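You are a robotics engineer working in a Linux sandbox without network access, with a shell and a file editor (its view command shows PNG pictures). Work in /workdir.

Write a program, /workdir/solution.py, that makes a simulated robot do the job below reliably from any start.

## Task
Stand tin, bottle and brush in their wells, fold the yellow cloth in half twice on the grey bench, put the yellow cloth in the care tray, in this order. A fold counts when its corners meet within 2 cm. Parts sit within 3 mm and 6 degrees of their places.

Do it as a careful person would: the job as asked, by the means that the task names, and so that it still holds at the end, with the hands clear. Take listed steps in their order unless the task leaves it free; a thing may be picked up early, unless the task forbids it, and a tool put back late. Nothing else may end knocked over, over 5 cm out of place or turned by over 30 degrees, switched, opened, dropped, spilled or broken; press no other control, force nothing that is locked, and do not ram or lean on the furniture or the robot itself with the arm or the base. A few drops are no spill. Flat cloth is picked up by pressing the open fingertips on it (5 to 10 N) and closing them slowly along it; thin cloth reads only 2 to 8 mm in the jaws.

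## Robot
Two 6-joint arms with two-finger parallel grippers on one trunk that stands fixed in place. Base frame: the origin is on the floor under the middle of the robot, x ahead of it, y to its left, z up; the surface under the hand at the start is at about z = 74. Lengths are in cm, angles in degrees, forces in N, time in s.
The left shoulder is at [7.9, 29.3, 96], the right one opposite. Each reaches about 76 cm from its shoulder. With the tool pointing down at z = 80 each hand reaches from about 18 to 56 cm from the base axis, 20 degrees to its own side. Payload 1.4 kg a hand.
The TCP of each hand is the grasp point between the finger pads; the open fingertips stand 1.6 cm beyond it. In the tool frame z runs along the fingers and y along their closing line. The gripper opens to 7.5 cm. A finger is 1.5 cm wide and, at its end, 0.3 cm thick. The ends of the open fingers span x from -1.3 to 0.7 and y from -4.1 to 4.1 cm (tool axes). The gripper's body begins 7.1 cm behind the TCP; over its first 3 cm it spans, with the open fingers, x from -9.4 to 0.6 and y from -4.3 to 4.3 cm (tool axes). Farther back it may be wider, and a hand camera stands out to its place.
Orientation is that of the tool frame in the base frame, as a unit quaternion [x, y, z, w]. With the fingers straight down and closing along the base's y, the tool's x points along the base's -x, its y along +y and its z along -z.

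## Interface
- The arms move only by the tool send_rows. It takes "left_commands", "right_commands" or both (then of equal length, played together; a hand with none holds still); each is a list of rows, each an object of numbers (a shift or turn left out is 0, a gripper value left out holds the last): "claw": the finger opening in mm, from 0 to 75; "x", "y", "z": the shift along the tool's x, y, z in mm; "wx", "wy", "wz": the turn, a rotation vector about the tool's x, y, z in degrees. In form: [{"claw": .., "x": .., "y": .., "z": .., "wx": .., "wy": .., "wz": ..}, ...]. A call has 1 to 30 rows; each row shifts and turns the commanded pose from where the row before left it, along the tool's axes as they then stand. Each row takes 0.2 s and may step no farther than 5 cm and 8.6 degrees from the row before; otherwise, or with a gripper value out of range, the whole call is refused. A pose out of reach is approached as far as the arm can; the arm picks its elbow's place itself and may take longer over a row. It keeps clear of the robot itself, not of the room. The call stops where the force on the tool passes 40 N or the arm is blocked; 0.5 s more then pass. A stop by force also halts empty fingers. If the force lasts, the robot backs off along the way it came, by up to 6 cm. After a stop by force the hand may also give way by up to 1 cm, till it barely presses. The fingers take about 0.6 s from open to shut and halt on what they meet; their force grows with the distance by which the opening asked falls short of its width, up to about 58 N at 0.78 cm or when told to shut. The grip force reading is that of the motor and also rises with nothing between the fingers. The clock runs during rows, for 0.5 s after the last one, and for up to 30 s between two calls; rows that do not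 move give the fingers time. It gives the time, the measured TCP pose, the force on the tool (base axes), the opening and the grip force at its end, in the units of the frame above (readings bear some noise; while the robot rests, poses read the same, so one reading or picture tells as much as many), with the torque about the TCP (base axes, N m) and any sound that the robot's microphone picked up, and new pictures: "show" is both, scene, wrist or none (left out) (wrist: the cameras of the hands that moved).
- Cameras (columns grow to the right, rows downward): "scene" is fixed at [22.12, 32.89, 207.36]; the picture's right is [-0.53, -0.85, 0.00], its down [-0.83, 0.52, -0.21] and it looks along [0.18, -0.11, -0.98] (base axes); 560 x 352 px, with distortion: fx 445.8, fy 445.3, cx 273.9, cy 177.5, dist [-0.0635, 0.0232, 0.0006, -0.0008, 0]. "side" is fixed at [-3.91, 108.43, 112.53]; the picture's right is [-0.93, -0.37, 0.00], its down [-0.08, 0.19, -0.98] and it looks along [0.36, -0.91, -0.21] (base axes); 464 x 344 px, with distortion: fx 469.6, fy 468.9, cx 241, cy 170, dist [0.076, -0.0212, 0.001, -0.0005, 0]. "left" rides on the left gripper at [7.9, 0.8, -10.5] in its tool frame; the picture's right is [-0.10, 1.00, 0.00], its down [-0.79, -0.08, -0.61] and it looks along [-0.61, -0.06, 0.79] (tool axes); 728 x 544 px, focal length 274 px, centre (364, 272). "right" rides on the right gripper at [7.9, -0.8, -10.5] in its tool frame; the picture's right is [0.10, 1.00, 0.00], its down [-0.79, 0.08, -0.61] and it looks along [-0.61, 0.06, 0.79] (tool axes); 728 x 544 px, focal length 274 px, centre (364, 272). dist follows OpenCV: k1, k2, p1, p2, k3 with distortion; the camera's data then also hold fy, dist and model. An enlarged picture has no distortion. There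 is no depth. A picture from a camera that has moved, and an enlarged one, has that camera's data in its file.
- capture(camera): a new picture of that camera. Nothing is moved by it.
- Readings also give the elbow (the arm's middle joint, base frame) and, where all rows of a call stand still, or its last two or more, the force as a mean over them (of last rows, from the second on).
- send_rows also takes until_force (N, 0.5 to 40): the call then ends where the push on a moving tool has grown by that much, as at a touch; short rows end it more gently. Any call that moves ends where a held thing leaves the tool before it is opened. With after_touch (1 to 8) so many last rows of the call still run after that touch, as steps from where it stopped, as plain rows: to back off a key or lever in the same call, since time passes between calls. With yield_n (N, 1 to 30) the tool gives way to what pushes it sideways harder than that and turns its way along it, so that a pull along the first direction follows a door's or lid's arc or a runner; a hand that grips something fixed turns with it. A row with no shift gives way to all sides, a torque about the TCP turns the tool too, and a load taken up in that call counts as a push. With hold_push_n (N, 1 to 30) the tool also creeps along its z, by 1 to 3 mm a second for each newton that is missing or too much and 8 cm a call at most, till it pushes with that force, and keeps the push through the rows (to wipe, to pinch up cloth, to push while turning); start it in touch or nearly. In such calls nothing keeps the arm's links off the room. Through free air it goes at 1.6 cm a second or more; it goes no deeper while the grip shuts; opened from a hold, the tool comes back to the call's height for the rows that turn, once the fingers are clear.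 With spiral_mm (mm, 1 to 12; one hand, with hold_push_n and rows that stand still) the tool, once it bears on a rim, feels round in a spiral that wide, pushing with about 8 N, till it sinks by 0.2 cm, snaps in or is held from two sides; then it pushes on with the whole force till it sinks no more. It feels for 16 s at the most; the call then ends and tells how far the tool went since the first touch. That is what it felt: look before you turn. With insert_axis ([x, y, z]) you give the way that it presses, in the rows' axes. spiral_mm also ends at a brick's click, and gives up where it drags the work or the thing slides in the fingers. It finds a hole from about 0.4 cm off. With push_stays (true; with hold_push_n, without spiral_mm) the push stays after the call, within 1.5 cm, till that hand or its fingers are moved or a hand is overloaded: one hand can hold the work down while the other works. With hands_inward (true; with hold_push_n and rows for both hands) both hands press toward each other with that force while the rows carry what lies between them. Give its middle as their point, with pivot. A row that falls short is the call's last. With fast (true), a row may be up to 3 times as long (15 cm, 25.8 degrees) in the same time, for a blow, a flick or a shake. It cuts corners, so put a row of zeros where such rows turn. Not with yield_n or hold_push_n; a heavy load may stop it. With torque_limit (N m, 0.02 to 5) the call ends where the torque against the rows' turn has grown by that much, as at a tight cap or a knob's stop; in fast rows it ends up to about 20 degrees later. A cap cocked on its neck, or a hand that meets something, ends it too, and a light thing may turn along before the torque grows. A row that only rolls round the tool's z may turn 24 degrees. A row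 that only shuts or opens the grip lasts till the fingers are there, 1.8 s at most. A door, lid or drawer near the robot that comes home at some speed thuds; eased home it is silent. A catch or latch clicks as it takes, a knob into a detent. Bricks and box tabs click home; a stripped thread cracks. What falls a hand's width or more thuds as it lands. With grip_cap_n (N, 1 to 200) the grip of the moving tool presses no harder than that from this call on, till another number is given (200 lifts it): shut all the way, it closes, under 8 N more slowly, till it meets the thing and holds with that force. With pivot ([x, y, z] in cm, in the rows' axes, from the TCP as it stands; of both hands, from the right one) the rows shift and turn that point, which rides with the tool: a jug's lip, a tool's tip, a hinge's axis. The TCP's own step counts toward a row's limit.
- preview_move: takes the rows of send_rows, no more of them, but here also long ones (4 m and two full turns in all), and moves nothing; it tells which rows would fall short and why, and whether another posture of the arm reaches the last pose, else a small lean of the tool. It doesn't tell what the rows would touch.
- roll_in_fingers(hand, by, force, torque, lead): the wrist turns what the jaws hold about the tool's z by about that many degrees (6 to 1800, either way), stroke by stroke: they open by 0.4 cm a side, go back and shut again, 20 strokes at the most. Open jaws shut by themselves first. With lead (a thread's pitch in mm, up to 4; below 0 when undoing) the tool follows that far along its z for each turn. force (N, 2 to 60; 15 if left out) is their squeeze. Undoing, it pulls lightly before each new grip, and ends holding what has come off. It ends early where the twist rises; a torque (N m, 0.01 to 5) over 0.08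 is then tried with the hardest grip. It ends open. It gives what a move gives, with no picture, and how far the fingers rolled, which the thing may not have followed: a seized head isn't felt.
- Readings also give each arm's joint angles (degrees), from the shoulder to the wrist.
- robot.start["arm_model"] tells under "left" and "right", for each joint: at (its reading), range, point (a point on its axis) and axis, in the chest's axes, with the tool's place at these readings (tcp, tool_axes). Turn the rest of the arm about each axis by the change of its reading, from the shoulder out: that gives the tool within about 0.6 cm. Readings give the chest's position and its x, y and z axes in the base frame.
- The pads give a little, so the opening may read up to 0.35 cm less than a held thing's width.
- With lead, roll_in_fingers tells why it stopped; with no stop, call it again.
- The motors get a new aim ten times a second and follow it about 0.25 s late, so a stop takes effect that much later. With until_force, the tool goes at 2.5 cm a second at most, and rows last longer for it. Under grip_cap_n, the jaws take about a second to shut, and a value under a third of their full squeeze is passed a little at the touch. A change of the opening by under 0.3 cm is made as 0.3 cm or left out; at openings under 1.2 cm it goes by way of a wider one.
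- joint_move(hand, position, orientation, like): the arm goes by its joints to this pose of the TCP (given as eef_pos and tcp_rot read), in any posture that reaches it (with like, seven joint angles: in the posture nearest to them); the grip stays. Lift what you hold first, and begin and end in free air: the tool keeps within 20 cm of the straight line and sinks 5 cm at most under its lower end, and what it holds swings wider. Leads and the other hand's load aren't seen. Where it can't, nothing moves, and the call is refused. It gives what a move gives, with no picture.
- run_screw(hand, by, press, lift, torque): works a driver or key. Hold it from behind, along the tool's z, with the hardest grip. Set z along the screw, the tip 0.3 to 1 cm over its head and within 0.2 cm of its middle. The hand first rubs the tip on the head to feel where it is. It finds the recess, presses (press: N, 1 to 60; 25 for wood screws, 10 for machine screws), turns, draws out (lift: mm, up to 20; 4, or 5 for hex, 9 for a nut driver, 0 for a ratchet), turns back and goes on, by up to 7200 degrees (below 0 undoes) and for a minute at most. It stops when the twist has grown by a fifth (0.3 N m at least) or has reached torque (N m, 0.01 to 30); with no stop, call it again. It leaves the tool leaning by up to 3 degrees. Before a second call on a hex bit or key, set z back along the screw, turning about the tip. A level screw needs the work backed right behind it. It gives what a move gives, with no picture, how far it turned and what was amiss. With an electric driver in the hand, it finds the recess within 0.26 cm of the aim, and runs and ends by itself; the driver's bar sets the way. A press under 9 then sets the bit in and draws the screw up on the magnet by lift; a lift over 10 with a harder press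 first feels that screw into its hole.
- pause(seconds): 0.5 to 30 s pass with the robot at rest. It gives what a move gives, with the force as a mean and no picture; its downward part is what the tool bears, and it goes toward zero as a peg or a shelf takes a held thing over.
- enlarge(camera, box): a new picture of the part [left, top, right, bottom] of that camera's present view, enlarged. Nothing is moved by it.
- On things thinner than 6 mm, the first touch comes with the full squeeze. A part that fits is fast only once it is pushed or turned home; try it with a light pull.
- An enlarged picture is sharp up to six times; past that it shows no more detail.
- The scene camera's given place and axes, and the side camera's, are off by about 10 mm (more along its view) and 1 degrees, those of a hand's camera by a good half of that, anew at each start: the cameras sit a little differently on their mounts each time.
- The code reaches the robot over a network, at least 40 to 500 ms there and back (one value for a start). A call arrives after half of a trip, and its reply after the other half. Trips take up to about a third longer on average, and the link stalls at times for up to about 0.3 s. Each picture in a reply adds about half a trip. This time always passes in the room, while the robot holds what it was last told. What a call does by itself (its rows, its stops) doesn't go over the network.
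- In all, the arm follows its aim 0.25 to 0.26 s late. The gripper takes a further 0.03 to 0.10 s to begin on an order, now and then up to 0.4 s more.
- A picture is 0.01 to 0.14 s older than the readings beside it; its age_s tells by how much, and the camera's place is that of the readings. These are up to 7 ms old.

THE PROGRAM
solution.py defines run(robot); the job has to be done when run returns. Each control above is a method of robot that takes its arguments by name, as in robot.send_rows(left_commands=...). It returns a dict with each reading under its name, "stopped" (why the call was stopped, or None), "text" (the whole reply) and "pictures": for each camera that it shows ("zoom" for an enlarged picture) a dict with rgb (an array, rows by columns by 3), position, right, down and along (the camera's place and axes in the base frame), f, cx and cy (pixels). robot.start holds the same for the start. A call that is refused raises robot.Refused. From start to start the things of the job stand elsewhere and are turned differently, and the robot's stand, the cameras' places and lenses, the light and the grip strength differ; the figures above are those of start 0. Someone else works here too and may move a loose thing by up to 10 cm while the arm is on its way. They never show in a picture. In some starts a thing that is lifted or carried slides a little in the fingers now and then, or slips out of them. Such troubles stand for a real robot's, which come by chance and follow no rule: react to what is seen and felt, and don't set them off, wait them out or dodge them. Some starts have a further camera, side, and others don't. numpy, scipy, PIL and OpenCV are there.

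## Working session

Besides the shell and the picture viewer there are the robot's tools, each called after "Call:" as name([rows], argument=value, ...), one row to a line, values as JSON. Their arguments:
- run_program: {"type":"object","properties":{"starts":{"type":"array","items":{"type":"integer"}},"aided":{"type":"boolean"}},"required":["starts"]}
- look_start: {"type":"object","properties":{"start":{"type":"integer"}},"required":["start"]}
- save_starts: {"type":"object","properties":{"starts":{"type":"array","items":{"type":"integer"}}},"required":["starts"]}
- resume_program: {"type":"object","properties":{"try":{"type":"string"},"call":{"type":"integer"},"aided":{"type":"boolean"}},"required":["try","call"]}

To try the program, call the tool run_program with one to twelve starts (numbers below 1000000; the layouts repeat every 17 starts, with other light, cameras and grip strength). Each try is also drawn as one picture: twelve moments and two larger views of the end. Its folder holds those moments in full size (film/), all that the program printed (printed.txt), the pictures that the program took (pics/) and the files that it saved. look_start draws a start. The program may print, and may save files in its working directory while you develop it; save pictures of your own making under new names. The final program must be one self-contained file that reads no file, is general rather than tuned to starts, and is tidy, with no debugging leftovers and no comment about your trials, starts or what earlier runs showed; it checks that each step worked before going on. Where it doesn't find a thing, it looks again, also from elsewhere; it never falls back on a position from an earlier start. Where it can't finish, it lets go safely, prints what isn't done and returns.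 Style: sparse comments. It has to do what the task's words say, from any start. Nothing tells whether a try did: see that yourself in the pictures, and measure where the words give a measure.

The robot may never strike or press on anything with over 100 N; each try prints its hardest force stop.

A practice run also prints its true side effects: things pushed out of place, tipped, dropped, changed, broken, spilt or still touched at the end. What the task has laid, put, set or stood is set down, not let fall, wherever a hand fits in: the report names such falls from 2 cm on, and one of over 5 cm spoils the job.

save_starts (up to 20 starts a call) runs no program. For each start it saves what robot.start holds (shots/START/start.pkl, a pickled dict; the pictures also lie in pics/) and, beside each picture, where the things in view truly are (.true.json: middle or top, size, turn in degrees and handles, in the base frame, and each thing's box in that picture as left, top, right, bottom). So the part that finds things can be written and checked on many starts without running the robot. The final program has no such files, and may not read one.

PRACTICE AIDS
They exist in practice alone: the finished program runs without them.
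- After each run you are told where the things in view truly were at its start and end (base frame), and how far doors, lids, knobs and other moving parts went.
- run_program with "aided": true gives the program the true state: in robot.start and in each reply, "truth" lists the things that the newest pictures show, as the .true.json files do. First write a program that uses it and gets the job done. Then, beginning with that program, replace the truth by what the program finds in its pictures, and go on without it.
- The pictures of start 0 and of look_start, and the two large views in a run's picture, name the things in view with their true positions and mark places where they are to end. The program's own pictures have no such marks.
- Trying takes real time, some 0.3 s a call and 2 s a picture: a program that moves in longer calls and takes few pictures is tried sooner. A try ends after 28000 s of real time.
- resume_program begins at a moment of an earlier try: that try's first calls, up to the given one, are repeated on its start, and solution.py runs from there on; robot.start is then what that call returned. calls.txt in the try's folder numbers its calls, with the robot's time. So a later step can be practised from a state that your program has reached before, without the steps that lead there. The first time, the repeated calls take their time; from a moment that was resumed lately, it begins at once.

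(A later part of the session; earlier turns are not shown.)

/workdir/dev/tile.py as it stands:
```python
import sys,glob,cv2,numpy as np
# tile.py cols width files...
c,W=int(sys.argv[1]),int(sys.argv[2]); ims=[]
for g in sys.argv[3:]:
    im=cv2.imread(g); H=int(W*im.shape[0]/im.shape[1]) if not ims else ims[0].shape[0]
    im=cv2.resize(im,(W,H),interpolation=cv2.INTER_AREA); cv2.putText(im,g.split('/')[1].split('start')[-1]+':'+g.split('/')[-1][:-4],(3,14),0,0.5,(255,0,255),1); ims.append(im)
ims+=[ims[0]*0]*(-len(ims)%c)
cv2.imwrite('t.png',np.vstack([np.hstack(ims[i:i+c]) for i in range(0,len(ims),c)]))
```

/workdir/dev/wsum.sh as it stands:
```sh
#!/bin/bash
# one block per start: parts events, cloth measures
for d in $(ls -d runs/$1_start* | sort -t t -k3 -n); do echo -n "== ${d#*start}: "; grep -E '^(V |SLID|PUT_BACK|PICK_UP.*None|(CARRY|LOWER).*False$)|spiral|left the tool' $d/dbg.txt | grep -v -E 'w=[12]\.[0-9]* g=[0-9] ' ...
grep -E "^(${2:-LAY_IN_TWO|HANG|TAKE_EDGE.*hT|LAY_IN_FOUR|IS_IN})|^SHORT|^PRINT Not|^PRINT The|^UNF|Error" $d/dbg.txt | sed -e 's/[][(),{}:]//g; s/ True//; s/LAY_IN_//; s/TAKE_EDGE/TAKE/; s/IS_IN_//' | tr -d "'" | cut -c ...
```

```bash
cd /workdir; dev/wsum.sh 047; cat dev/w1.py
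```

```text
== 0: V LOW=1.8 HEM={5.0, 2.0} END_INSET=4.5 THICK=0.2 TOW_HEIGHT=5 PIN=False|
TWO 1.1 -0.5 0.2 1.5 0.6 0.6
HANG free 1.9 2.4 0.2 held -1.7 -0.6 1.2 dragged 1.7 -0.3 0.0
FOUR hT 1.0 -0.7 0.0 hB 0.3 0.5 0.2 fT 0.6 1.7 0.0 max 2.4 dir -88
TAKE 0.41 hT 1.3 -1.3 0.0 hB 0.6 -0.1 0.2 fT 0.7 1.6 0.0 max 3.0
TRAY hT 2.0 -1.3 0.0 hB 1.0 -0.3 0.1 fT 0.5 1.6 0.0 max 3.3 at -7.0 12.7 0.7
== 1: V LOW=3.0 HEM={5.0, 2.8} END_INSET=4.5 THICK=0.2 TOW_HEIGHT=9 PIN=False|
TWO -0.0 -0.3 0.2 0.5 0.7 0.3
HANG free 1.5 0.1 1.8 held -0.3 0.9 0.2 dragged 0.6 -1.7 0.0
FOUR hT 1.6 -1.5 1.0 hB 2.8 -1.1 1.1 fT 1.9 0.2 0.0 max 3.2 dir -95
TAKE 0.68 hT 2.7 -1.8 1.1 hB 3.4 -1.0 1.2 fT 1.9 0.4 0.0 max 3.7
TRAY hT 3.5 -2.7 0.0 hB 2.3 -1.7 0.8 fT 2.1 0.1 0.0 max 4.4 at -5.6 13.4 0.9
== 2: V LOW=3.0 HEM={4.2, 3.4} END_INSET=4.5 THICK=0.2 TOW_HEIGHT=16 PIN=True|
TWO -0.9 -0.4 0.0 1.4 0.2 0.5
HANG free 0.7 0.5 0.3 held -1.5 -0.2 2.0 dragged -0.1 -0.6 -0.1
FOUR hT 0.2 -0.6 -0.1 hB -0.0 0.9 0.0 fT 0.6 -0.2 -0.2 max 1.6 dir -85
TAKE 1.0 hT 0.4 -0.8 0.0 hB 0.1 0.7 0.2 fT 0.6 -0.2 -0.1 max 1.6
TRAY hT 0.1 0.2 0.2 hB 0.1 1.3 0.0 fT 0.1 0.6 -0.2 max 1.3 at -7.3 13.6 1.0
== 3: V LOW=4.0 HEM={5.5, 3.8} END_INSET=4.5 THICK=0.2 TOW_HEIGHT=5 PIN=True|
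TWO -1.2 -0.7 0.0 0.7 -0.0 0.2
HANG free 0.3 -2.6 0.0 held -1.4 -0.3 1.8 dragged -0.3 -0.3 -0.1
FOUR hT -0.2 -0.2 0.1 hB 0.1 1.3 0.0 fT 0.2 -0.3 -0.2 max 1.6 dir -89
SHORT left hand out of reach approached as far as the arm can row 2 row 2 the arm would meet the other arm; short by 0.5 cm and 0.0 degrees
SHORT left hand out of reach approached as far as the arm can row 1 row 1 the arm would meet the other arm; short by 2.6 cm and 2.0 degrees
SHORT left hand out of reach approached as far as the arm can row 1 row 1 the arm would meet the other arm; short by 4.1 cm and 2.0 degrees
TAKE 0.45 hT -0.0 -0.7 -0.2 hB -0.1 1.4 0.1 fT 0.3 -0.3 -0.1 max 2.1
TRAY hT 0.9 -1.5 -0.3 hB 0.3 1.0 0.1 fT 0.2 -0.2 -0.1 max 2.6 at -7.6 12.6 0.9
== 4: V LOW=1.8 HEM={5.0, 2.0} END_INSET=6 THICK=0.2 TOW_HEIGHT=9 PIN=True|
TWO 0.5 -0.3 0.2 1.0 0.5 0.3
HANG free 2.6 -2.0 -0.1 held -1.4 -0.4 2.0 dragged 1.7 0.1 0.0
FOUR hT 0.8 -1.4 0.0 hB 0.1 -0.2 0.1 fT 0.1 1.6 0.0 max 3.1 dir -90
TAKE 0.7 hT 1.1 -2.0 0.0 hB 0.2 -0.4 0.0 fT -0.0 1.7 0.0 max 3.9
TRAY hT 2.4 -2.6 0.0 hB 0.6 -0.4 0.1 fT 0.1 1.6 0.1 max 4.8 at -3.7 15.0 0.8
== 5: V LOW=3.0 HEM={5.0, 2.8} END_INSET=6 THICK=0.2 TOW_HEIGHT=16 PIN=True|
TWO -0.5 -0.5 0.1 0.5 0.6 0.2
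HANG free 2.6 0.1 0.4 held -2.2 -0.5 1.8 dragged 1.8 -0.1 -0.2
FOUR hT 0.7 -1.2 0.2 hB 0.4 -0.5 0.0 fT 0.3 1.8 0.0 max 3.0 dir -86
SHORT left hand out of reach approached as far as the arm can row 6 row 6 the arm would meet the other arm; short by 0.8 cm and 0.0 degrees
SHORT left hand out of reach approached as far as the arm can row 1 row 1 the arm would meet the other arm; short by 2.3 cm and 2.0 degrees
SHORT left hand out of reach approached as far as the arm can row 1 row 1 the arm would meet the other arm; short by 3.8 cm and 2.0 degrees
TAKE 0.29 hT 1.2 -2.3 0.0 hB 0.7 -1.4 0.0 fT 0.3 1.7 0.0 max 4.1
TRAY hT 1.1 -1.5 -0.1 hB 0.4 -0.3 0.4 fT 1.1 1.4 -0.1 max 2.9 at -5.8 13.8 0.8
== 6: V LOW=3.0 HEM={4.2, 3.4} END_INSET=6 THICK=0.2 TOW_HEIGHT=5 PIN=False|
TWO -1.1 -0.5 0.0 0.1 0.5 0.2
HANG free -0.2 -0.5 1.2 held 0.4 -1.4 1.3 dragged -0.6 -0.8 -0.2
FOUR hT -1.5 2.8 0.7 hB -2.2 2.8 -0.2 fT 0.7 -0.7 -0.2 max 4.5 dir -93
TAKE 0.34 hT -1.3 2.0 0.7 hB -2.0 1.7 -0.1 fT 0.9 -0.5 -0.1 max 3.7
TRAY hT -1.2 0.6 0.3 hB -1.6 1.4 -0.1 fT 0.4 -0.4 -0.1 max 2.7 at -7.2 12.1 0.8
== 7: V LOW=4.0 HEM={5.5, 3.8} END_INSET=6 THICK=0.2 TOW_HEIGHT=9 PIN=False|
TWO -1.4 -1.0 0.0 0.9 -0.3 0.1
HANG free 5.3 3.3 1.1 held 0.6 -2.7 -0.2 dragged 0.8 -1.7 0.0
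FOUR hT 0.4 -0.1 1.1 hB 0.4 0.9 0.2 fT 1.8 0.7 0.0 max 2.0 dir -95
TAKE 0.47 hT 0.4 -0.8 0.1 hB 0.4 0.1 0.2 fT 2.0 0.5 0.0 max 2.0
TRAY hT 0.6 -0.4 0.3 hB 0.7 0.7 0.5 fT 1.7 0.5 0.0 max 1.8 at -5.7 13.8 0.9
== 8: V LOW=1.8 HEM={5.0, 2.0} END_INSET=6 THICK=0.2 TOW_HEIGHT=16 PIN=False|
TWO 2.6 -0.1 0.1 0.7 0.7 0.3
HANG free 0.3 -0.5 1.5 held -4.0 -2.9 3.0 dragged -0.7 -1.2 0.0
FOUR hT 0.7 0.7 0.2 hB 4.4 5.1 0.1 fT 1.2 -0.8 0.0 max 6.7 dir -94
TAKE 0.32 hT 0.1 0.7 0.2 hB 3.9 5.5 0.2 fT 1.4 -0.7 0.1 max 6.8
TRAY hT -0.3 0.2 0.1 hB 3.8 6.0 0.1 fT 0.5 0.5 -0.1 max 7.1 at -4.7 12.3 0.8
== 9: V LOW=3.0 HEM={5.0, 2.8} END_INSET=6 THICK=0.2 TOW_HEIGHT=5 PIN=False|
TWO -1.2 -0.5 0.0 0.4 0.7 0.2
HANG free 2.1 -1.9 0.0 held -1.5 -0.4 2.3 dragged 0.1 -0.2 -0.2
FOUR hT -0.6 0.4 0.1 hB -0.6 2.2 -0.2 fT 0.2 0.1 -0.2 max 2.3 dir -89
TAKE 0.32 hT -0.2 0.2 0.0 hB -0.7 2.4 0.1 fT 0.3 0.1 -0.2 max 2.5
TRAY hT 0.2 -0.2 0.0 hB -0.9 2.0 0.1 fT 0.0 -0.1 -0.2 max 2.5 at -7.6 12.2 0.9
== 10: V LOW=3.0 HEM={4.2, 3.4} END_INSET=6 THICK=0.2 TOW_HEIGHT=9 PIN=True|
TWO -1.2 -0.6 0.1 0.6 0.1 0.2
HANG free 0.3 -1.7 0.1 held -2.7 -1.0 0.4 dragged -0.0 -0.1 -0.2
FOUR hT -1.3 0.1 0.1 hB -1.9 1.9 -0.1 fT 0.2 -0.0 -0.1 max 2.9 dir -84
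SHORT left hand out of reach approached as far as the arm can row 6 row 6 the arm would meet the other arm; short by 0.4 cm and 0.0 degrees
SHORT left hand out of reach approached as far as the arm can row 1 row 1 the arm would meet the other arm; short by 2.5 cm and 1.0 degrees
SHORT left hand out of reach approached as far as the arm can row 1 row 1 the arm would meet the other arm; short by 4.1 cm and 1.0 degrees
TAKE 0.85 hT -0.7 -0.3 0.0 hB -2.0 1.7 -0.2 fT 0.2 -0.0 -0.2 max 2.8
TRAY hT 1.1 -0.9 -0.2 hB -1.6 1.3 0.1 fT 0.3 -0.0 -0.2 max 3.5 at -6.7 14.0 0.8
== 11: V LOW=4.0 HEM={5.5, 3.8} END_INSET=6 THICK=0.2 TOW_HEIGHT=16 PIN=True|
TWO -1.1 -0.9 -0.1 0.5 0.6 0.2
HANG free 0.2 -1.2 0.3 held -2.1 -0.7 1.6 dragged -0.0 -0.3 -0.2
FOUR hT 0.3 -0.3 -0.2 hB -0.0 1.0 0.1 fT 0.2 -0.0 -0.2 max 1.4 dir -87
TAKE 0.37 hT 1.2 -2.1 -0.2 hB -0.1 0.8 0.1 fT 0.3 -0.0 -0.2 max 3.2
TRAY hT 1.7 -2.5 -0.2 hB -0.2 0.7 0.1 fT -0.6 1.3 -0.2 max 4.5 at -5.6 13.3 0.8
NAMES = dict(tin='green wax tin', bottle='leather cream bottle', brush='wooden polishing brush')
SHOTS = []; RIG = []
def true_part(rig, p):
    t = rig.robot.truth[NAMES[p.name]]; c = apply(TW(rig), t['centre'])
    return flat(c[0], c[1], t['yaw'] + 90 + bearing(TW(rig)[:3, 0]), c[2] - p.height / 2), t.get('tilt')
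def true_tray(rig):
    t = rig.robot.truth['care tray']; return TW(rig) @ flat(*t['top'][:2], t['yaw'] + 90) @ flat(0, -7.2, 0, 0)
_look = Rig.look
def _look2(rig, arm):
    view = _look(rig, arm); T = TW(rig)
    SHOTS.append(dict(n=rig.robot.n, tag=arm.name, cam=view.pose, tool=arm.pose, read=arm.read, opening=arm.opening, tray=rig.tray, TW=T, truth=dict(rig.robot.truth)))
    _pk.dump(SHOTS, open('shots.pkl', 'wb')); return view
Rig.look = _look2
def traced(name, show=lambda *a: ''):
    f = globals()[name]
    def g(*a, **k):
        r = f(*a, **k); LOG(name.upper(), show(r, *a)); return r
    globals()[name] = g
def _err(rig, p, pose):
    g, tilt = true_part(rig, p); return None if pose is None else (pose[:3, 3] - g[:3, 3]).round(2)
def _well(r, rig, view, p, pose, parts):
    g, tilt = true_part(rig, p); tr = (inverse(true_tray(rig) @ p.seat) @ g)[:3, 3]
    if r is None: return '%s MISSING tray true %s tilt %s' % (p.name, tr, tilt)
    m = inverse(r @ p.seat) @ pose; return '%s seen %s tilt %.1f true %s tilt %s err %s seated %s' % (p.name, m[:3, 3], np.degrees(np.arccos(m[2, 2])), tr, tilt, m[:3, 3] - tr, is_seated(p, pose, r))
traced('tray_behind', _well)
_sh = Part.seen_held
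def _sh2(p, view, tool, held):
    r = _sh(p, view, tool, held)
    if r is None: LOG('HELD MISSING', p.name)
    elif norm((r - held)[:3, 3]) > 0.5: LOG('SLID', p.name, (r - held)[:3, 3])
    return r
Part.seen_held = _sh2
traced('put_back', lambda r, rig, p, *a: p.name)
traced('spot', lambda r, rig, v, p, *a: '%s %s' % (p.name, _err(rig, p, r)))
traced('pick_up', lambda r, rig, p, *a: '%s %s w %.2f' % (p.name, None if r is None else _err(rig, p, rig.right.pose @ r), rig.right.opening))
traced('carry', lambda r, rig, p, *a: '%s %s' % (p.name, r))
traced('lower_into_well', lambda r, rig, p, *a: '%s %s' % (p.name, r[1]))
KEYS = [(28.5, 45.5), (37, 31), (38.0, 37.8), (37, 33), (37.5, 35.1), (38, 27), (34, 36), (37, 25), (33, 30), (34.3, 29.8), (38, 41), (40, 28), (24.7, 28.8), (33, 44), (32, 34), (34, 38), (42, 27)]
def layout(robot):
    c = np.array([t for t in robot.start['truth'] if t['name'] == 'yellow cloth'][0]['own_corners'][0][:2])
    return int(np.argmin(np.linalg.norm(np.array(KEYS) - c, axis=1)))
RIG = []
def r1(a): return np.round(np.asarray(a, float), 1).ravel().tolist()
def TC(shot=None):
    rig = RIG[0]; C = true_corners(rig)
    if shot: zoom(rig, shot if shot in rig.robot.start['pictures'] else 'scene', C.mean(0) * [1, 1, 0] + [0, 0, max(C[:, 2].mean(), 77)], 18); C = true_corners(rig)
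    if not hasattr(rig, 'o'): rig.o = np.argsort([(bearing(c - C.mean(0)) - 90) % 360 for c in C])
    return C[rig.o]
def rel(C, ref, way): return r1(np.array([(C - ref) @ way, (C - ref) @ np.cross(UP, way), C[..., 2] - BENCH]).T)
def wrapf(name, after=None, before=None):
    f = globals()[name]
    def g(*a, **k):
        b = before(*a) if before else None
        r = f(*a, **k)
        if after: LOG(name.upper(), after(r, b, *a))
        return r
    globals()[name] = g
def mx(C): return 'max %.1f' % max(norm(a - b) for a in C for b in C)
def _cc(r, b, view, guess, *a):
    if r is None: return 'None'
    C = TC(); RIG[0].B = C[[3, 2]]; d = np.linalg.norm((C - r)[:, :2], axis=1); return [(int(i), r1((r - C[i])[:2]), r1(C[i, 2] - BENCH)) for i in np.argsort(d)[:2] if d[i] < 3]
wrapf('cloth_corner', _cc)
wrapf('find_edge', lambda r, b, rig, g, o, *a: r1((r - rig.tray[:3, 3] - [-24.5, 73.5, 0]) @ o))
wrapf('find_cloth', lambda r, b, rig: (r1((r.corners - TC())[:2, :2]), r1([r.length, r.width])))
wrapf('take_corners', lambda r, b, rig, c: (r is not None, rig.left.opening, rig.right.opening, [rel(C, tip_of(a.pose), AHEAD) for a, C in zip(rig.arms, TC('side'))]))
def g1(C): return r1(C[0] - C[3]), r1(C[1] - C[2])
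wrapf('lay_in_two', lambda r, b, rig, *a: (r is not None, g1(TC('side'))))
def sdir(C): return 'dir %.0f' % bearing(C[1] + C[2] - C[0] - C[3])
def peek(rig, arm):
    if PEEK: rig.robot.enlarge(camera=arm.name, box=[224, 90, 504, 300])
PEEK = True
HAND = 1
def order(): return ([0, 3], [1, 2]) if HAND > 0 else ([1, 2], [0, 3])
def stack(way, shot=None):
    C = TC(shot); h, f = order(); M = np.array([way, HAND * np.cross(UP, way), UP])
    return 'hT', r1(M @ (C[h[0]] - C[f[1]])), 'hB', r1(M @ (C[h[1]] - C[f[1]])), 'fT', r1(M @ (C[f[0]] - C[f[1]])), mx(C)
def _take(r, b, rig, arm, corner, along, inward, *a):
    peek(rig, arm); C = TC()
    if arm is rig.right: return r, arm.opening, stack(rig.way)
    return r, arm.opening, 'from tip', r1((C[order()[0]] - tip_of(arm.pose)) @ np.array([inward, along, UP]).T)
wrapf('take_edge', _take)

def _landed(r, b, rig, strip, edge, corner):
    C = TC('side'); return r1((C[2] - corner)[:2]), 'free', r1(np.array([-LEFT, AHEAD, UP]) @ (C[1] - C[2]))
wrapf('turn_strip_over', _landed)
_ce = carry_end
def carry_end(rig, point, way, path, **o):
    _ce(rig, point, way, path, **o); C = TC()
    if path[-1] == (-10, 12): rig.hang = r1(C[1] - C[2]), r1(C[0] - C[3])
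    if path[-1][0] == 26: LOG('HANG free', rig.hang[0], 'held', rig.hang[1], 'dragged', r1(C[1] - C[2]))
def _four(r, b, rig, *a):
    rig.way = r[1]; peek(rig, rig.left); return stack(r[1], 'side'), 'dir %.0f' % bearing(r[1])
wrapf('lay_in_four', _four)
def _sheet(r, b, rig, arm, middle, length, width, *a):
    if length < 25: return r1([r.length, r.width])
    C = TC(); right = unit((C[2] - C[3]) * [1, 1, 0]); far = np.cross(UP, right); u, w = (r.outline - C[3]) @ right, (r.outline - C[3]) @ far
    LOG('STRIP far', r1([np.median(w[(abs(u - a) < 1) & (w > 8)]) for a in (4, 15, 26)]), 'near', r1([np.median(w[(abs(u - a) < 1) & (w < 8)]) for a in (8, 15, 22)]), 'Bdrag', r1((C[[3, 2]] - rig.B)[:, 0]))
wrapf('see_sheet', _sheet)
wrapf('is_in_tray', lambda r, b, rig: (bool(r), stack(-LEFT), 'at', r1(apply(inverse(rig.tray), TC().mean(0)))))
_locate = locate_tray
def locate_tray(rig):
    _locate(rig); RIG.append(rig); TW(rig); TC(); rig.k = layout(rig.robot); rig.tray0 = true_tray(rig)
    if 'VARY' in globals(): v = VARY(rig.k); globals().update(v); LOG('V', *['%s=%s' % i for i in v.items()])
def part_report(rig):
    out = []
    for p in make_parts():
        g, tilt = true_part(rig, p); m = inverse(true_tray(rig) @ p.seat) @ g
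        out.append((p.name, r1(m[:3, 3]), tilt) + (() if p.round else (round(wrap(bearing(m[:3, 0]), 180)),)))
    return out, 'tray', r1((true_tray(rig) - rig.tray0)[:2, 3])
_run = run
def print(*a): LOG('PRINT', *a)
@guarded
def run(robot):
    robot = Spy(robot); _run(robot)
    rig = RIG[0]; zoom(rig, 'scene', rig.tray[:3, 3], 28); LOG('END', part_report(rig), stack(-LEFT))
```

```bash
cd /workdir; cat dev/after2.py; cat dev/dbg.py | head -90; ls runs/047_start3/pics | tr '\n' ' '
```

```text
import sys,glob,re,subprocess
# after2.py run starts tag:offset,... cols width : zoom pictures by their order in the log
run,starts,spec,cols,w=sys.argv[1:6]; fs=[]
for s in starts.split(','):
    d=f'runs/{run}_start{s}'; z=sorted(glob.glob(d+'/pics/*_zoom.png')); n=0; at={}
    for l in open(d+'/dbg.txt'):
        if ' enlarge ' in l: n+=1
        elif not l.startswith(' '): at.setdefault(l.split(' ')[0],[]).append(n-1)
    for t in spec.split(','):
        t,k,o=(t.split(':')+['0','0'])[:3]
        try: fs.append(z[at[t][int(k)]+int(o)])
        except Exception: fs.append(z[0])
subprocess.run(['python3','dev/tile.py',cols,w]+fs)
# ---- development aids
import pickle as _pk, time as _time, warnings as _w
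_w.simplefilter('ignore')
np.set_printoptions(precision=2, suppress=True, linewidth=220)
_T0 = _time.time()
def LOG(*a):
    with open('dbg.txt', 'a') as f: f.write(' '.join(map(str, a)) + '\n')
class Spy:
    def __init__(s, robot):
        s.r = robot; s.start = robot.start; s.Refused = robot.Refused; s.n = 0; s.truth = {t['name']: t for t in robot.start.get('truth', [])}; s.clock = 0
    def __getattr__(s, name):
        def call(**kw):
            t = _time.time(); r = getattr(s.r, name)(**kw); s.n += 1; s.last = r
            for x in r.get('truth', []): s.truth[x['name']] = x
            rows = max([len(v) for k, v in kw.items() if k.endswith('commands')] + [0])
            if rows and not r.get('stopped') and r['clock'] - s.clock < 0.2 * rows + 0.4: LOG('SHORT', [l[:200] for l in r['text'].split('\n') if 'row' in l])
            s.clock = r.get('clock', s.clock)
            hs = [h for h in ('left', 'right') if h + '_commands' in kw or kw.get('hand') == h]
            LOG('  #%d %s t=%.1f real=%.1f' % (s.n, name, s.clock, _time.time() - t), {k: (len(v) if k.endswith('commands') else v) for k, v in kw.items() if k not in ('position', 'orientation', 'like')},
                *['%s p=%s F=%s T=%s w=%.2f g=%.0f' % (h[0], r[h + '_eef_pos'], r[h + '_ft_force'], r[h + '_ft_torque'], r[h + '_grip_width'], r[h + '_gripper_force']) for h in hs], r.get('stopped') or '')
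            return r
        return call
_add = Arm.add_sighting
def _add2(self, read, camera, fit, guess, pivot):
    e = self.as_true(read, self.errors) @ self.camera_on_tool
    tcp = self.as_true(read, self.errors)[:3, 3]
    LOG('sighting', self.name, len(self.sightings), 'hits', fit.hits, 'share %.2f' % fit.share, 'predicted miss', change_of(tcp, camera @ inverse(e)))
    _add(self, read, camera, fit, guess, pivot)
Arm.add_sighting = _add2
def TW(rig):
    if not hasattr(rig, 'TW'):
        O = np.array(rig.robot.truth['care tray']['top']) + [0, -7.2, -0.6]
        rig.TW = rig.tray @ inverse(flat(O[0], O[1]))
    return rig.TW
def true_corners(rig):
    return apply(TW(rig), rig.robot.truth['yellow cloth']['own_corners'])
def zoom(rig, cam, P, half):
    P = apply(inverse(TW(rig)), P)
    if cam not in rig.robot.start['pictures']: return
    p = rig.robot.start['pictures'][cam]; q = np.array([p['right'], p['down'], p['along']]) @ (np.array(P) - p['position'])
    u = q[:2] / q[2] * p['f'] + [p['cx'], p['cy']]; H, W = p['rgb'].shape[:2]; a = half * p['f'] / q[2]; c = a * H / W
    u = np.clip(u, [a, c], [W - a, H - c])
    return rig.robot.enlarge(camera=cam, box=[int(u[0] - a), int(u[1] - c), int(u[0] + a), int(u[1] + c)])
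def tips(arm):
    return apply(arm.pose, [[0.1, s * (arm.opening / 2 + 0.15), 1.6] for s in (-1, 1)])
def setup(robot, arms='rl'):
    robot = Spy(robot); rig = Rig(robot)
    locate_tray(rig)
    if robot.truth: TW(rig)
    park(rig, rig.left)
    for arm in (rig.right, rig.left):
        if arm.name[0] in arms: survey(rig, arm)
        if arm is rig.right: park(rig, arm)
    return rig
def guarded(f):
    def run(robot):
        import traceback
        try: f(robot)
        except Unfinished as why: LOG('UNFINISHED', why)
        except Exception: LOG('UNFINISHED crash', traceback.format_exc())
    return run
def save_state(rig, name, **extra):
    import zlib, base64
    d = dict(arms=[dict(a.__dict__) for a in rig.arms], rig={k: v for k, v in rig.__dict__.items() if k not in ('robot', 'arms', 'left', 'right', 'overhead')}, extra=extra, truth=rig.robot.truth,
             overhead=(dict(rig.overhead[0], rgb=np.zeros_like(rig.overhead[0]['rgb'])), rig.overhead[1]), cams={c: dict(p, rgb=np.zeros_like(p['rgb'])) for c, p in rig.robot.start['pictures'].items()})
    open(name + '.state', 'w').write(base64.b64encode(zlib.compress(_pk.dumps(d))).decode())
    LOG('STATE', name, 'call', rig.robot.n, 'clock', rig.robot.clock, 'at', rig.left.read[:3, 3])
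def load_state(robot):
    import zlib, base64
    now = np.r_[robot.start['left_eef_pos'], robot.start['right_eef_pos']]
    d = min((_pk.loads(zlib.decompress(base64.b64decode(s))) for s in STATES), key=lambda d: norm(np.r_[d['arms'][0]['read'][:3, 3], d['arms'][1]['read'][:3, 3]] - now))
    rig = Rig.__new__(Rig); rig.__dict__.update(d['rig']); rig.robot = Spy(robot); rig.robot.start = dict(robot.start, pictures=d['cams']); rig.overhead = d['overhead']
    rig.robot.truth = {**d['truth'], **rig.robot.truth}
    rig.arms = rig.left, rig.right = Arm.__new__(Arm), Arm.__new__(Arm)
    for a, v in zip(rig.arms, d['arms']): a.__dict__.update(v)
    LOG('resumed, off by', np.r_[rig.left.read[:3, 3], rig.right.read[:3, 3]] - now)
    rig.note(robot.start)
    return rig, d['extra']
000_left.json 000_left.png 000_right.json 000_right.png 000_scene.json 000_scene.png 000_side.json 000_side.png 001_scene.json 001_scene.png 007_right.json 007_right.png 010_right.json 010_right.png 014_right.json 014_right.png 017_right.json 017_right.png 021_right.json 021_right.png 024_right.json 024_right.png 028_right.json 028_right.png 036_left.json 036_left.png 039_left.json 039_left.png 043_left.json 043_left.png 046_left.json 046_left.png 050_left.json 050_left.png 053_left.json 053_left.png 058_left.json 058_left.png 061_left.json 061_left.png 064_zoom.json 064_zoom.png 089_zoom.json 089_zoom.png 097_left.json 097_left.png 098_right.json 098_right.png 115_zoom.json 115_zoom.png 122_left.json 122_left.png 123_right.json 123_right.png 125_left.json 125_left.png 126_right.json 126_right.png 133_zoom.json 133_zoom.png 140_left.json 140_left.png 145_left.json 145_left.png 147_left.json 147_left.png 154_left.json 154_left.png 170_zoom.json 170_zoom.png 178_zoom.json 178_zoom.png 180_left.json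 180_left.png 182_left.json 182_left.png 184_left.json 184_left.png 191_zoom.json 191_zoom.png 192_zoom.json 192_zoom.png 194_left.json 194_left.png 201_right.json 201_right.png 204_right.json 204_right.png 234_zoom.json 234_zoom.png 244_right.json 244_right.png 251_zoom.json 251_zoom.png 
```

```bash
cd /workdir; P=runs/047_start3/pics; python3 dev/tile.py 3 600 $P/064_zoom.png $P/133_zoom.png $P/140_left.png $P/170_zoom.png $P/178_zoom.png $P/184_left.png $P/191_zoom.png $P/192_zoom.png $P/201_right.png
```

```text
(no output)
```

View /workdir/t.png

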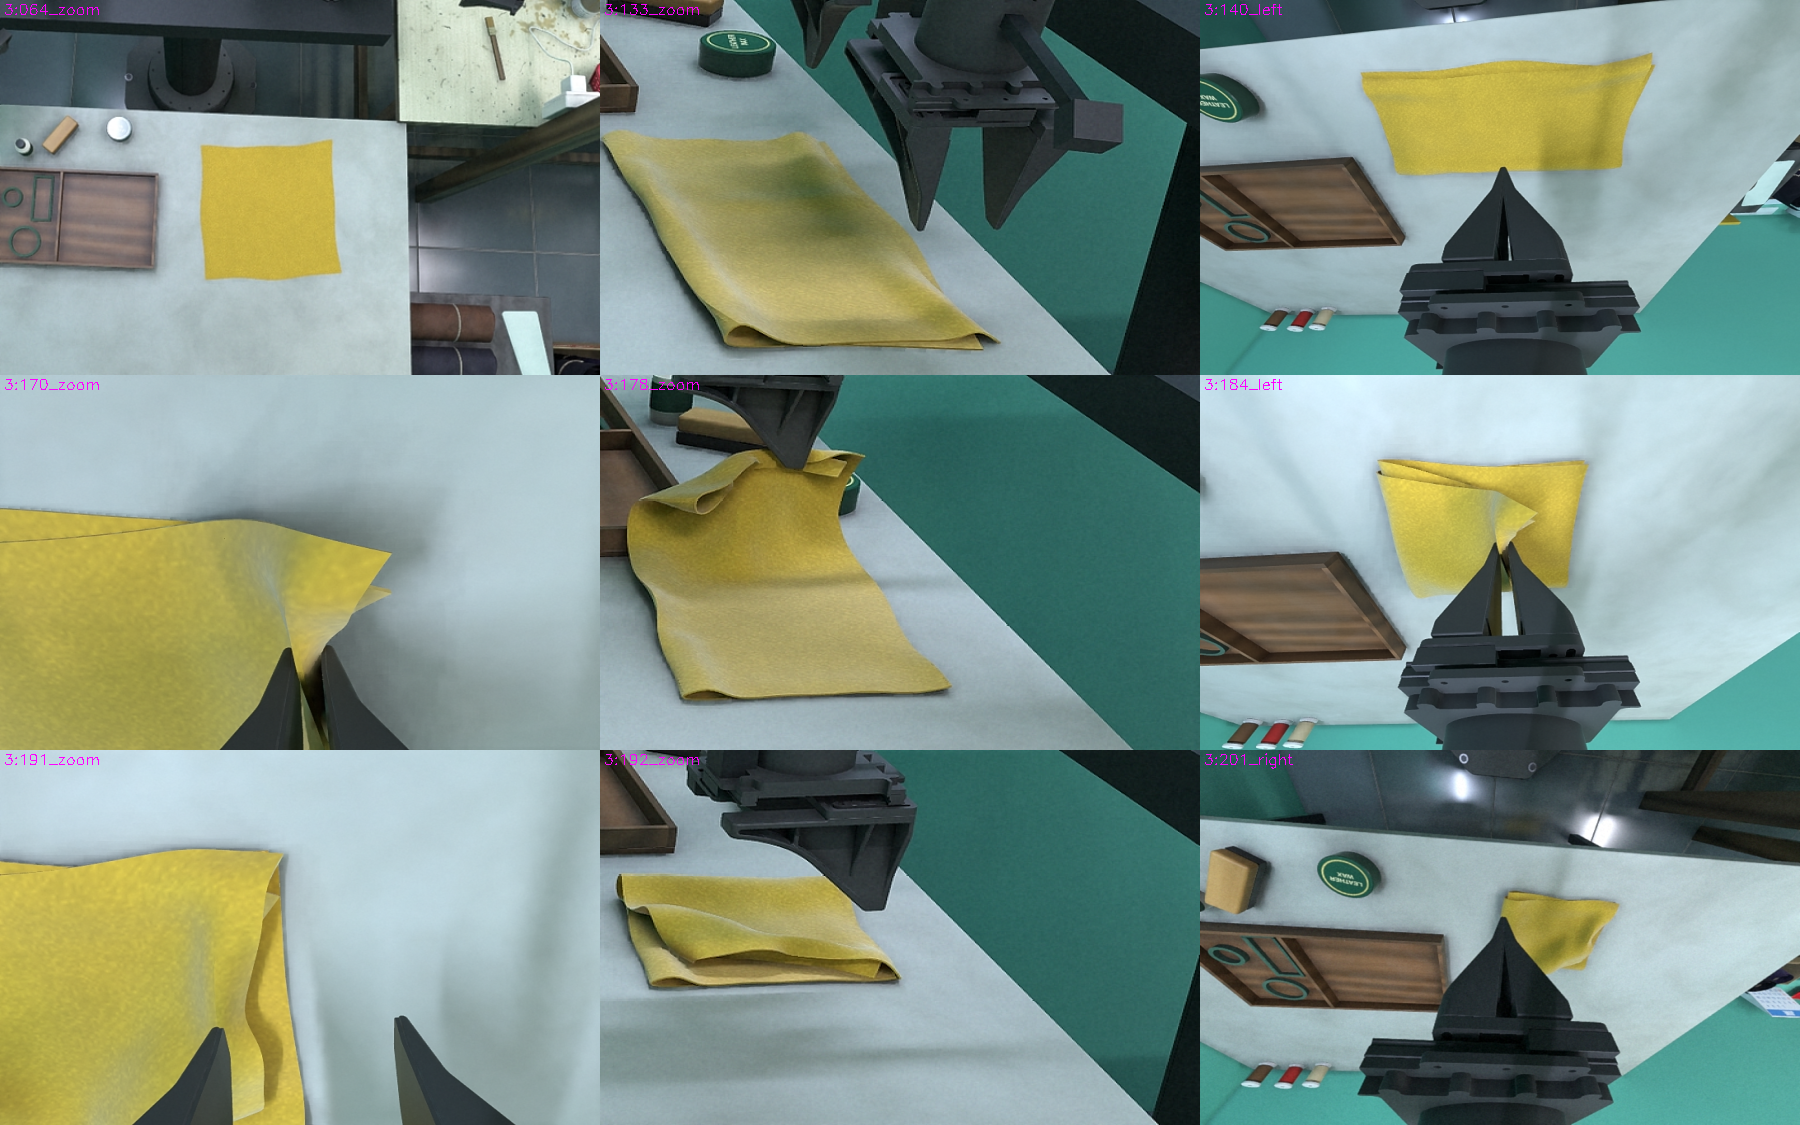

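```bash
cd /workdir; for r in 042 043 044 045 046; do echo "#### $r"; for d in $(ls -d runs/${r}_start* | sort -t t -k3 -n); do echo -n "${d#*start}: "; grep -E '^(V |LAY_IN_TWO|LAY_IN_FOUR|STRIP)' $d/dbg.txt | sed -e 's/[][(),{}:]//g; s/ True//; s/LAY_IN_//; s/END_//g; s/left//; s/right//; s/ near.*Bdrag/ Bd/; s/ max.*//' | tr -d "'" | tr '\n' '|' | cut -c1-215; echo; done; done
```

```text
#### 042
0: V 3 0 9|TWO -1.2 -0.1 0.0 1.2 0.5 0.3|FOUR hT 0.7 0.8 1.4 hB 1.3 2.2 0.5 fT 6.6 1.4 0.0 max 6.7 dir -91|

1: V 4.5 0 9|TWO 0.5 0.3 0.3 0.4 1.1 0.6|FOUR hT 1.9 -1.5 0.0 hB 3.0 -0.9 0.1 fT 8.0 2.3 0.0 max 8.3 dir -105|

2: V 6.5 0 9|TWO -0.2 -0.4 0.4 0.9 0.4 0.4|FOUR hT -0.0 -1.3 0.0 hB -0.6 0.6 0.2 fT 3.4 2.8 0.0 max 5.3 dir -89|

3: V 3 16 9|TWO 0.3 0.2 0.4 0.4 0.9 0.5|FOUR hT -2.6 -1.0 2.0 hB -2.1 0.8 1.6 fT 0.1 -0.4 0.2 max 3.4 dir -98|

4: V 4.5 16 9|TWO 0.2 -0.3 0.2 0.7 0.6 0.5|FOUR hT -3.1 -0.5 2.7 hB -2.4 1.9 1.3 fT 0.1 -0.1 0.2 max 4.1 dir -93|

5: V 6.5 16 9|TWO 0.1 -0.2 0.2 0.6 0.7 0.6|FOUR hT -3.3 -1.1 0.0 hB 0.0 2.4 0.6 fT 0.3 -0.2 0.2 max 4.9 dir -87|

6: V 3 0 12|TWO -0.4 -0.4 0.3 1.0 0.5 0.7|FOUR hT -0.5 -0.7 1.2 hB -0.1 0.9 0.1 fT 1.7 -0.2 0.0 max 2.5 dir -101|

7: V 4.5 0 12|TWO 0.1 -0.1 0.2 0.6 0.6 0.8|FOUR hT 1.9 -1.3 0.0 hB 1.7 0.5 0.2 fT 8.8 6.2 0.5 max 10.8 dir -115|

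8: V 6.5 0 12|TWO -0.4 -0.3 0.1 0.4 0.6 0.6|

9: V 3 22 9|TWO 0.4 0.1 0.1 0.3 0.9 0.6|FOUR hT 2.4 -1.7 0.0 hB 2.4 0.2 0.2 fT 3.7 -2.2 0.0 max 4.3 dir -99|

10: V 4.5 22 9|TWO -0.3 -0.1 0.4 0.5 0.9 0.7|FOUR hT -3.2 -1.0 0.9 hB -1.3 1.9 1.1 fT 0.4 0.1 0.1 max 3.8 dir -86|

11: V 6.5 22 9|TWO -0.1 0.0 0.3 0.5 0.6 0.6|FOUR hT -1.8 0.2 1.5 hB -0.2 0.5 1.6 fT -0.2 -0.2 0.1 max 2.3 dir -100|

#### 043
0: V loop 3.5|TWO 0.5 0.1 0.4 0.8 0.9 0.4|FOUR hT -0.3 -0.4 0.7 hB -0.1 1.1 0.3 fT 1.0 0.1 -0.1 max 1.6 dir -84|

1: V top 3.5|TWO 0.3 0.1 0.3 0.5 0.9 0.8|FOUR hT 2.4 -0.1 0.9 hB 5.7 0.3 0.2 fT 1.4 -0.8 -0.1 max 5.7 dir -90|

2: V sand 3.5|TWO -0.2 -0.6 0.2 1.0 0.3 0.7|

3: V loop 5|TWO 0.3 0.2 0.4 0.6 0.7 0.8|FOUR hT 0.2 -1.5 -0.1 hB 0.2 0.2 0.2 fT 0.9 -1.1 0.0 max 1.7 dir -97|

4: V top 5|TWO 0.0 -0.5 0.2 0.6 0.4 0.5|FOUR hT 2.4 -1.2 -0.2 hB 6.0 -1.0 0.1 fT 0.7 -1.0 -0.2 max 6.1 dir -90|

5: V sand 5|TWO 0.1 0.1 0.3 0.8 0.8 0.8|FOUR hT 0.8 -6.1 0.2 hB 7.6 -23.1 1.9 fT 4.8 -9.2 0.4 max 24.4 dir -64|

6: V loop 3.5|TWO -0.3 -0.2 0.6 0.8 0.7 0.7|FOUR hT 0.2 -1.2 2.0 hB 0.2 0.5 0.2 fT 1.0 -0.7 -0.1 max 2.5 dir -89|

7: V top 3.5|TWO -0.0 0.1 0.4 0.7 0.7 0.7|FOUR hT 2.4 -0.3 0.2 hB 5.8 0.0 0.1 fT 0.9 -0.2 -0.1 max 5.8 dir -87|

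8: V sand 3.5|TWO -0.3 -0.0 0.3 0.7 0.5 0.7|FOUR hT -0.2 -0.8 -0.2 hB 1.6 1.9 0.1 fT 0.9 -0.6 -0.2 max 3.3 dir -86|

9: V loop 5|TWO 0.2 0.1 0.1 0.4 1.0 0.7|FOUR hT -0.6 0.3 0.3 hB -0.4 2.0 -0.1 fT 0.6 -0.5 -0.2 max 2.7 dir -89|

10: V top 5|TWO -0.4 0.0 0.3 0.3 0.9 0.5|FOUR hT 4.2 -0.9 0.3 hB 10.0 -1.1 0.2 fT 2.1 -1.9 0.4 max 10.1 dir -92|

11: V sand 5|TWO -0.0 -0.1 0.2 0.5 0.7 0.7|FOUR hT 0.7 3.9 3.0 hB 0.1 1.2 0.3 fT 1.9 5.7 0.0 max 6.0 dir -88|

#### 044
51: 
52: 
53: 
54: 
57: 
60: 
61: 
63: 
64: 
65: 
66: 
67: 
#### 045
51: TWO -0.0 -0.6 0.2 1.3 0.5 0.5|FOUR hT -0.7 -1.5 -0.1 hB -1.1 0.1 -0.1 fT 0.5 -0.4 -0.1 max 1.7 dir -89|

52: TWO 0.5 -0.2 0.2 0.8 0.5 0.4|FOUR hT 1.2 -1.7 0.0 hB 0.4 -0.7 0.0 fT 0.8 1.6 0.0 max 3.3 dir -96|

53: TWO 0.2 -0.4 0.2 0.9 0.6 0.6|FOUR hT 1.0 -2.1 0.0 hB 0.5 -0.6 0.0 fT 0.3 1.6 0.0 max 3.8 dir -88|

54: TWO 1.1 -0.6 0.2 1.0 0.2 0.2|FOUR hT 0.5 -1.5 0.0 hB -0.1 -0.6 0.1 fT 0.2 -0.7 -0.1 max 1.6 dir -91|

57: TWO -0.6 -0.8 0.3 1.3 0.1 0.6|FOUR hT 0.8 -2.9 -0.1 hB 0.2 -1.1 0.0 fT 0.4 -0.9 -0.1 max 3.0 dir -92|

60: TWO -0.4 -0.5 0.3 1.1 0.4 0.6|FOUR hT 1.0 -1.3 0.0 hB 0.8 0.2 0.2 fT 0.3 1.6 0.0 max 3.0 dir -92|

61: TWO -1.1 -0.8 0.1 0.6 0.6 0.6|FOUR hT 0.3 -2.2 0.0 hB -0.2 -0.4 0.2 fT 0.2 -0.5 -0.1 max 2.2 dir -92|

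63: TWO -0.9 -1.0 0.1 1.4 0.0 0.2|FOUR hT -0.2 -1.6 -0.2 hB -0.7 0.2 0.0 fT 0.1 -0.4 0.0 max 1.9 dir -93|

64: TWO 0.9 -0.3 0.2 0.3 0.7 0.8|FOUR hT 0.5 -3.0 -0.1 hB 0.0 -1.2 -0.1 fT 0.4 -0.7 -0.1 max 3.0 dir -91|

65: TWO -0.1 -0.6 0.3 1.1 0.3 0.7|FOUR hT 0.3 -2.0 -0.2 hB -0.0 -0.3 0.1 fT 0.4 -0.6 -0.1 max 2.0 dir -89|

66: TWO 0.4 -0.6 0.2 0.8 0.5 0.6|FOUR hT -0.4 -2.4 -0.2 hB -0.5 -0.6 -0.1 fT 0.5 -0.6 -0.2 max 2.4 dir -88|

67: TWO 0.5 -0.4 0.2 1.3 0.5 0.7|FOUR hT 0.7 -1.5 -0.2 hB 0.2 0.2 0.1 fT 0.2 -0.0 -0.2 max 1.8 dir -89|

#### 046
0: V EXTRA=0 LOW=1.0 HEM= 4.0  3.6 INSET=4.5 THICK=0.5 PIN=False|TWO 1.2 -0.6 0.4 3.6 0.2 0.2|STRIP far 14.8 15.5 15.4 Bd 0.5 -0.8|FOUR hT 0.0 0.0 0.3 hB -0.8 0.4 0.0 fT 0.3 2.1 0.0 max 2.1 dir -87|

1: V EXTRA=1.5 LOW=1.0 HEM= 4.0  3.6 INSET=4.5 THICK=0.15 PIN=False|TWO 2.2 0.1 0.1 2.9 0.6 0.2|STRIP far 14.8 15.2 14.9 Bd -0.2 -0.6|FOUR hT 1.1 1.2 1.2 hB 0.5 0.3 0.5 fT 1.2 1.4 0.0 max 2.0 dir -83|

2: V EXTRA=3 LOW=1.0 HEM= 4.0  3.6 INSET=4.5 THICK=0.4 PIN=True|TWO 1.2 -0.5 0.4 3.7 -0.1 0.2|STRIP far 14.5 nan 14.9 Bd 0.4 -0.5|FOUR hT 0.3 0.4 0.4 hB -0.4 0.9 0.2 fT 0.3 1.9 0.0 max 1.9 dir -89|

3: V EXTRA=1.5 LOW=1.8 HEM= 4.2  3.8 INSET=4.5 THICK=0.5 PIN=False|TWO 1.8 0.2 0.4 0.9 0.4 1.1|STRIP far 14.8 nan 13.0 Bd -0.1 0.0|FOUR hT -0.1 1.4 0.5 hB 0.4 0.7 0.2 fT 1.8 1.4 -0.2 max 2.3 dir -91|

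4: V EXTRA=0 LOW=1.0 HEM= 4.0  3.6 INSET=6 THICK=0.15 PIN=False|TWO 2.6 -0.1 0.1 2.7 0.2 0.3|STRIP far 14.2 15.0 14.9 Bd -0.6 -0.3|FOUR hT 0.7 -0.6 0.3 hB -0.2 -0.6 0.1 fT 0.1 2.3 0.0 max 3.0 dir -91|

5: V EXTRA=1.5 LOW=1.0 HEM= 4.0  3.6 INSET=6 THICK=0.4 PIN=True|TWO 1.7 -0.0 0.3 2.5 0.6 0.3|STRIP far 14.8 nan 15.0 Bd 0.7 -0.7|FOUR hT 0.7 -0.0 0.2 hB 0.2 0.5 0.2 fT 0.4 2.3 0.0 max 2.3 dir -87|

6: V EXTRA=3 LOW=1.0 HEM= 4.0  3.6 INSET=6 THICK=0.5 PIN=False|TWO 1.7 -0.2 0.5 3.2 0.2 0.5|STRIP far 14.9 nan 15.5 Bd 0.6 -1.6|FOUR hT 0.4 -0.0 2.7 hB -0.1 1.7 0.1 fT 0.3 2.6 0.0 max 3.8 dir -86|

7: V EXTRA=1.5 LOW=1.8 HEM= 4.2  3.8 INSET=6 THICK=0.15 PIN=False|TWO 1.4 -0.3 0.2 2.1 0.5 0.6|STRIP far 14.8 15.3 15.1 Bd 0.0 -0.3|FOUR hT -0.2 -0.0 0.6 hB -0.1 -0.2 0.1 fT 1.0 1.5 0.0 max 2.0 dir -90|

8: V EXTRA=0 LOW=1.0 HEM= 4.0  3.6 INSET=7 THICK=0.4 PIN=True|TWO 2.0 -0.1 0.2 2.3 0.2 0.4|STRIP far 14.7 nan 15.2 Bd -0.5 -0.3|FOUR hT 0.6 -0.0 0.4 hB 0.1 -0.6 0.1 fT 0.6 1.8 0.0 max 2.4 dir -95|

9: V EXTRA=1.5 LOW=1.0 HEM= 4.0  3.6 INSET=7 THICK=0.5 PIN=False|TWO 1.6 -0.1 0.3 2.3 0.7 0.4|STRIP far 14.4 nan 14.6 Bd 0.5 -0.3|FOUR hT -0.2 0.1 0.2 hB -0.2 -0.5 0.1 fT 1.0 1.6 0.0 max 2.4 dir -93|

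10: V EXTRA=3 LOW=1.0 HEM= 4.0  3.6 INSET=7 THICK=0.15 PIN=False|TWO 1.4 -0.3 0.4 3.4 0.1 0.2|STRIP far 14.6 nan 15.1 Bd 0.7 -1.2|FOUR hT 0.5 -0.3 0.3 hB -0.1 0.0 0.2 fT 0.2 2.3 0.0 max 2.6 dir -84|

11: V EXTRA=1.5 LOW=1.8 HEM= 4.2  3.8 INSET=7 THICK=0.4 PIN=True|TWO 1.1 -0.8 0.5 1.9 0.7 1.7|STRIP far 14.2 14.7 14.4 Bd 0.1 -0.1|FOUR hT 0.7 -0.8 0.4 hB -0.1 -0.6 0.1 fT 0.4 1.4 0.0 max 2.3 dir -91|
```

```bash
cd /workdir; python3 dev/after2.py 047 0,4,5,2 LAY_IN_TWO,TAKE_EDGE,LAY_IN_FOUR:0:-1 3 600; grep -h 'from tip' runs/047_start{0,4,5,2,3,9}/dbg.txt
```

```text
TAKE_EDGE (True, 0.41, 'from tip', [-2.8, -3.3, 1.2, -2.7, -2.1, -0.2])
TAKE_EDGE (True, 0.4, 'from tip', [-3.1, -5.0, 1.3, -3.2, -3.7, -0.2])
TAKE_EDGE (True, 0.25, 'from tip', [-3.9, -4.0, -0.2, -3.3, -3.4, -1.8])
TAKE_EDGE (True, 0.4, 'from tip', [-1.6, -3.9, 1.9, -1.6, -2.6, -0.1])
TAKE_EDGE (True, 0.62, 'from tip', [-1.9, -4.0, 2.1, -2.0, -2.3, 0.4])
TAKE_EDGE (True, 0.36, 'from tip', [-2.4, -3.9, 2.2, -2.6, -2.4, 0.2])
```

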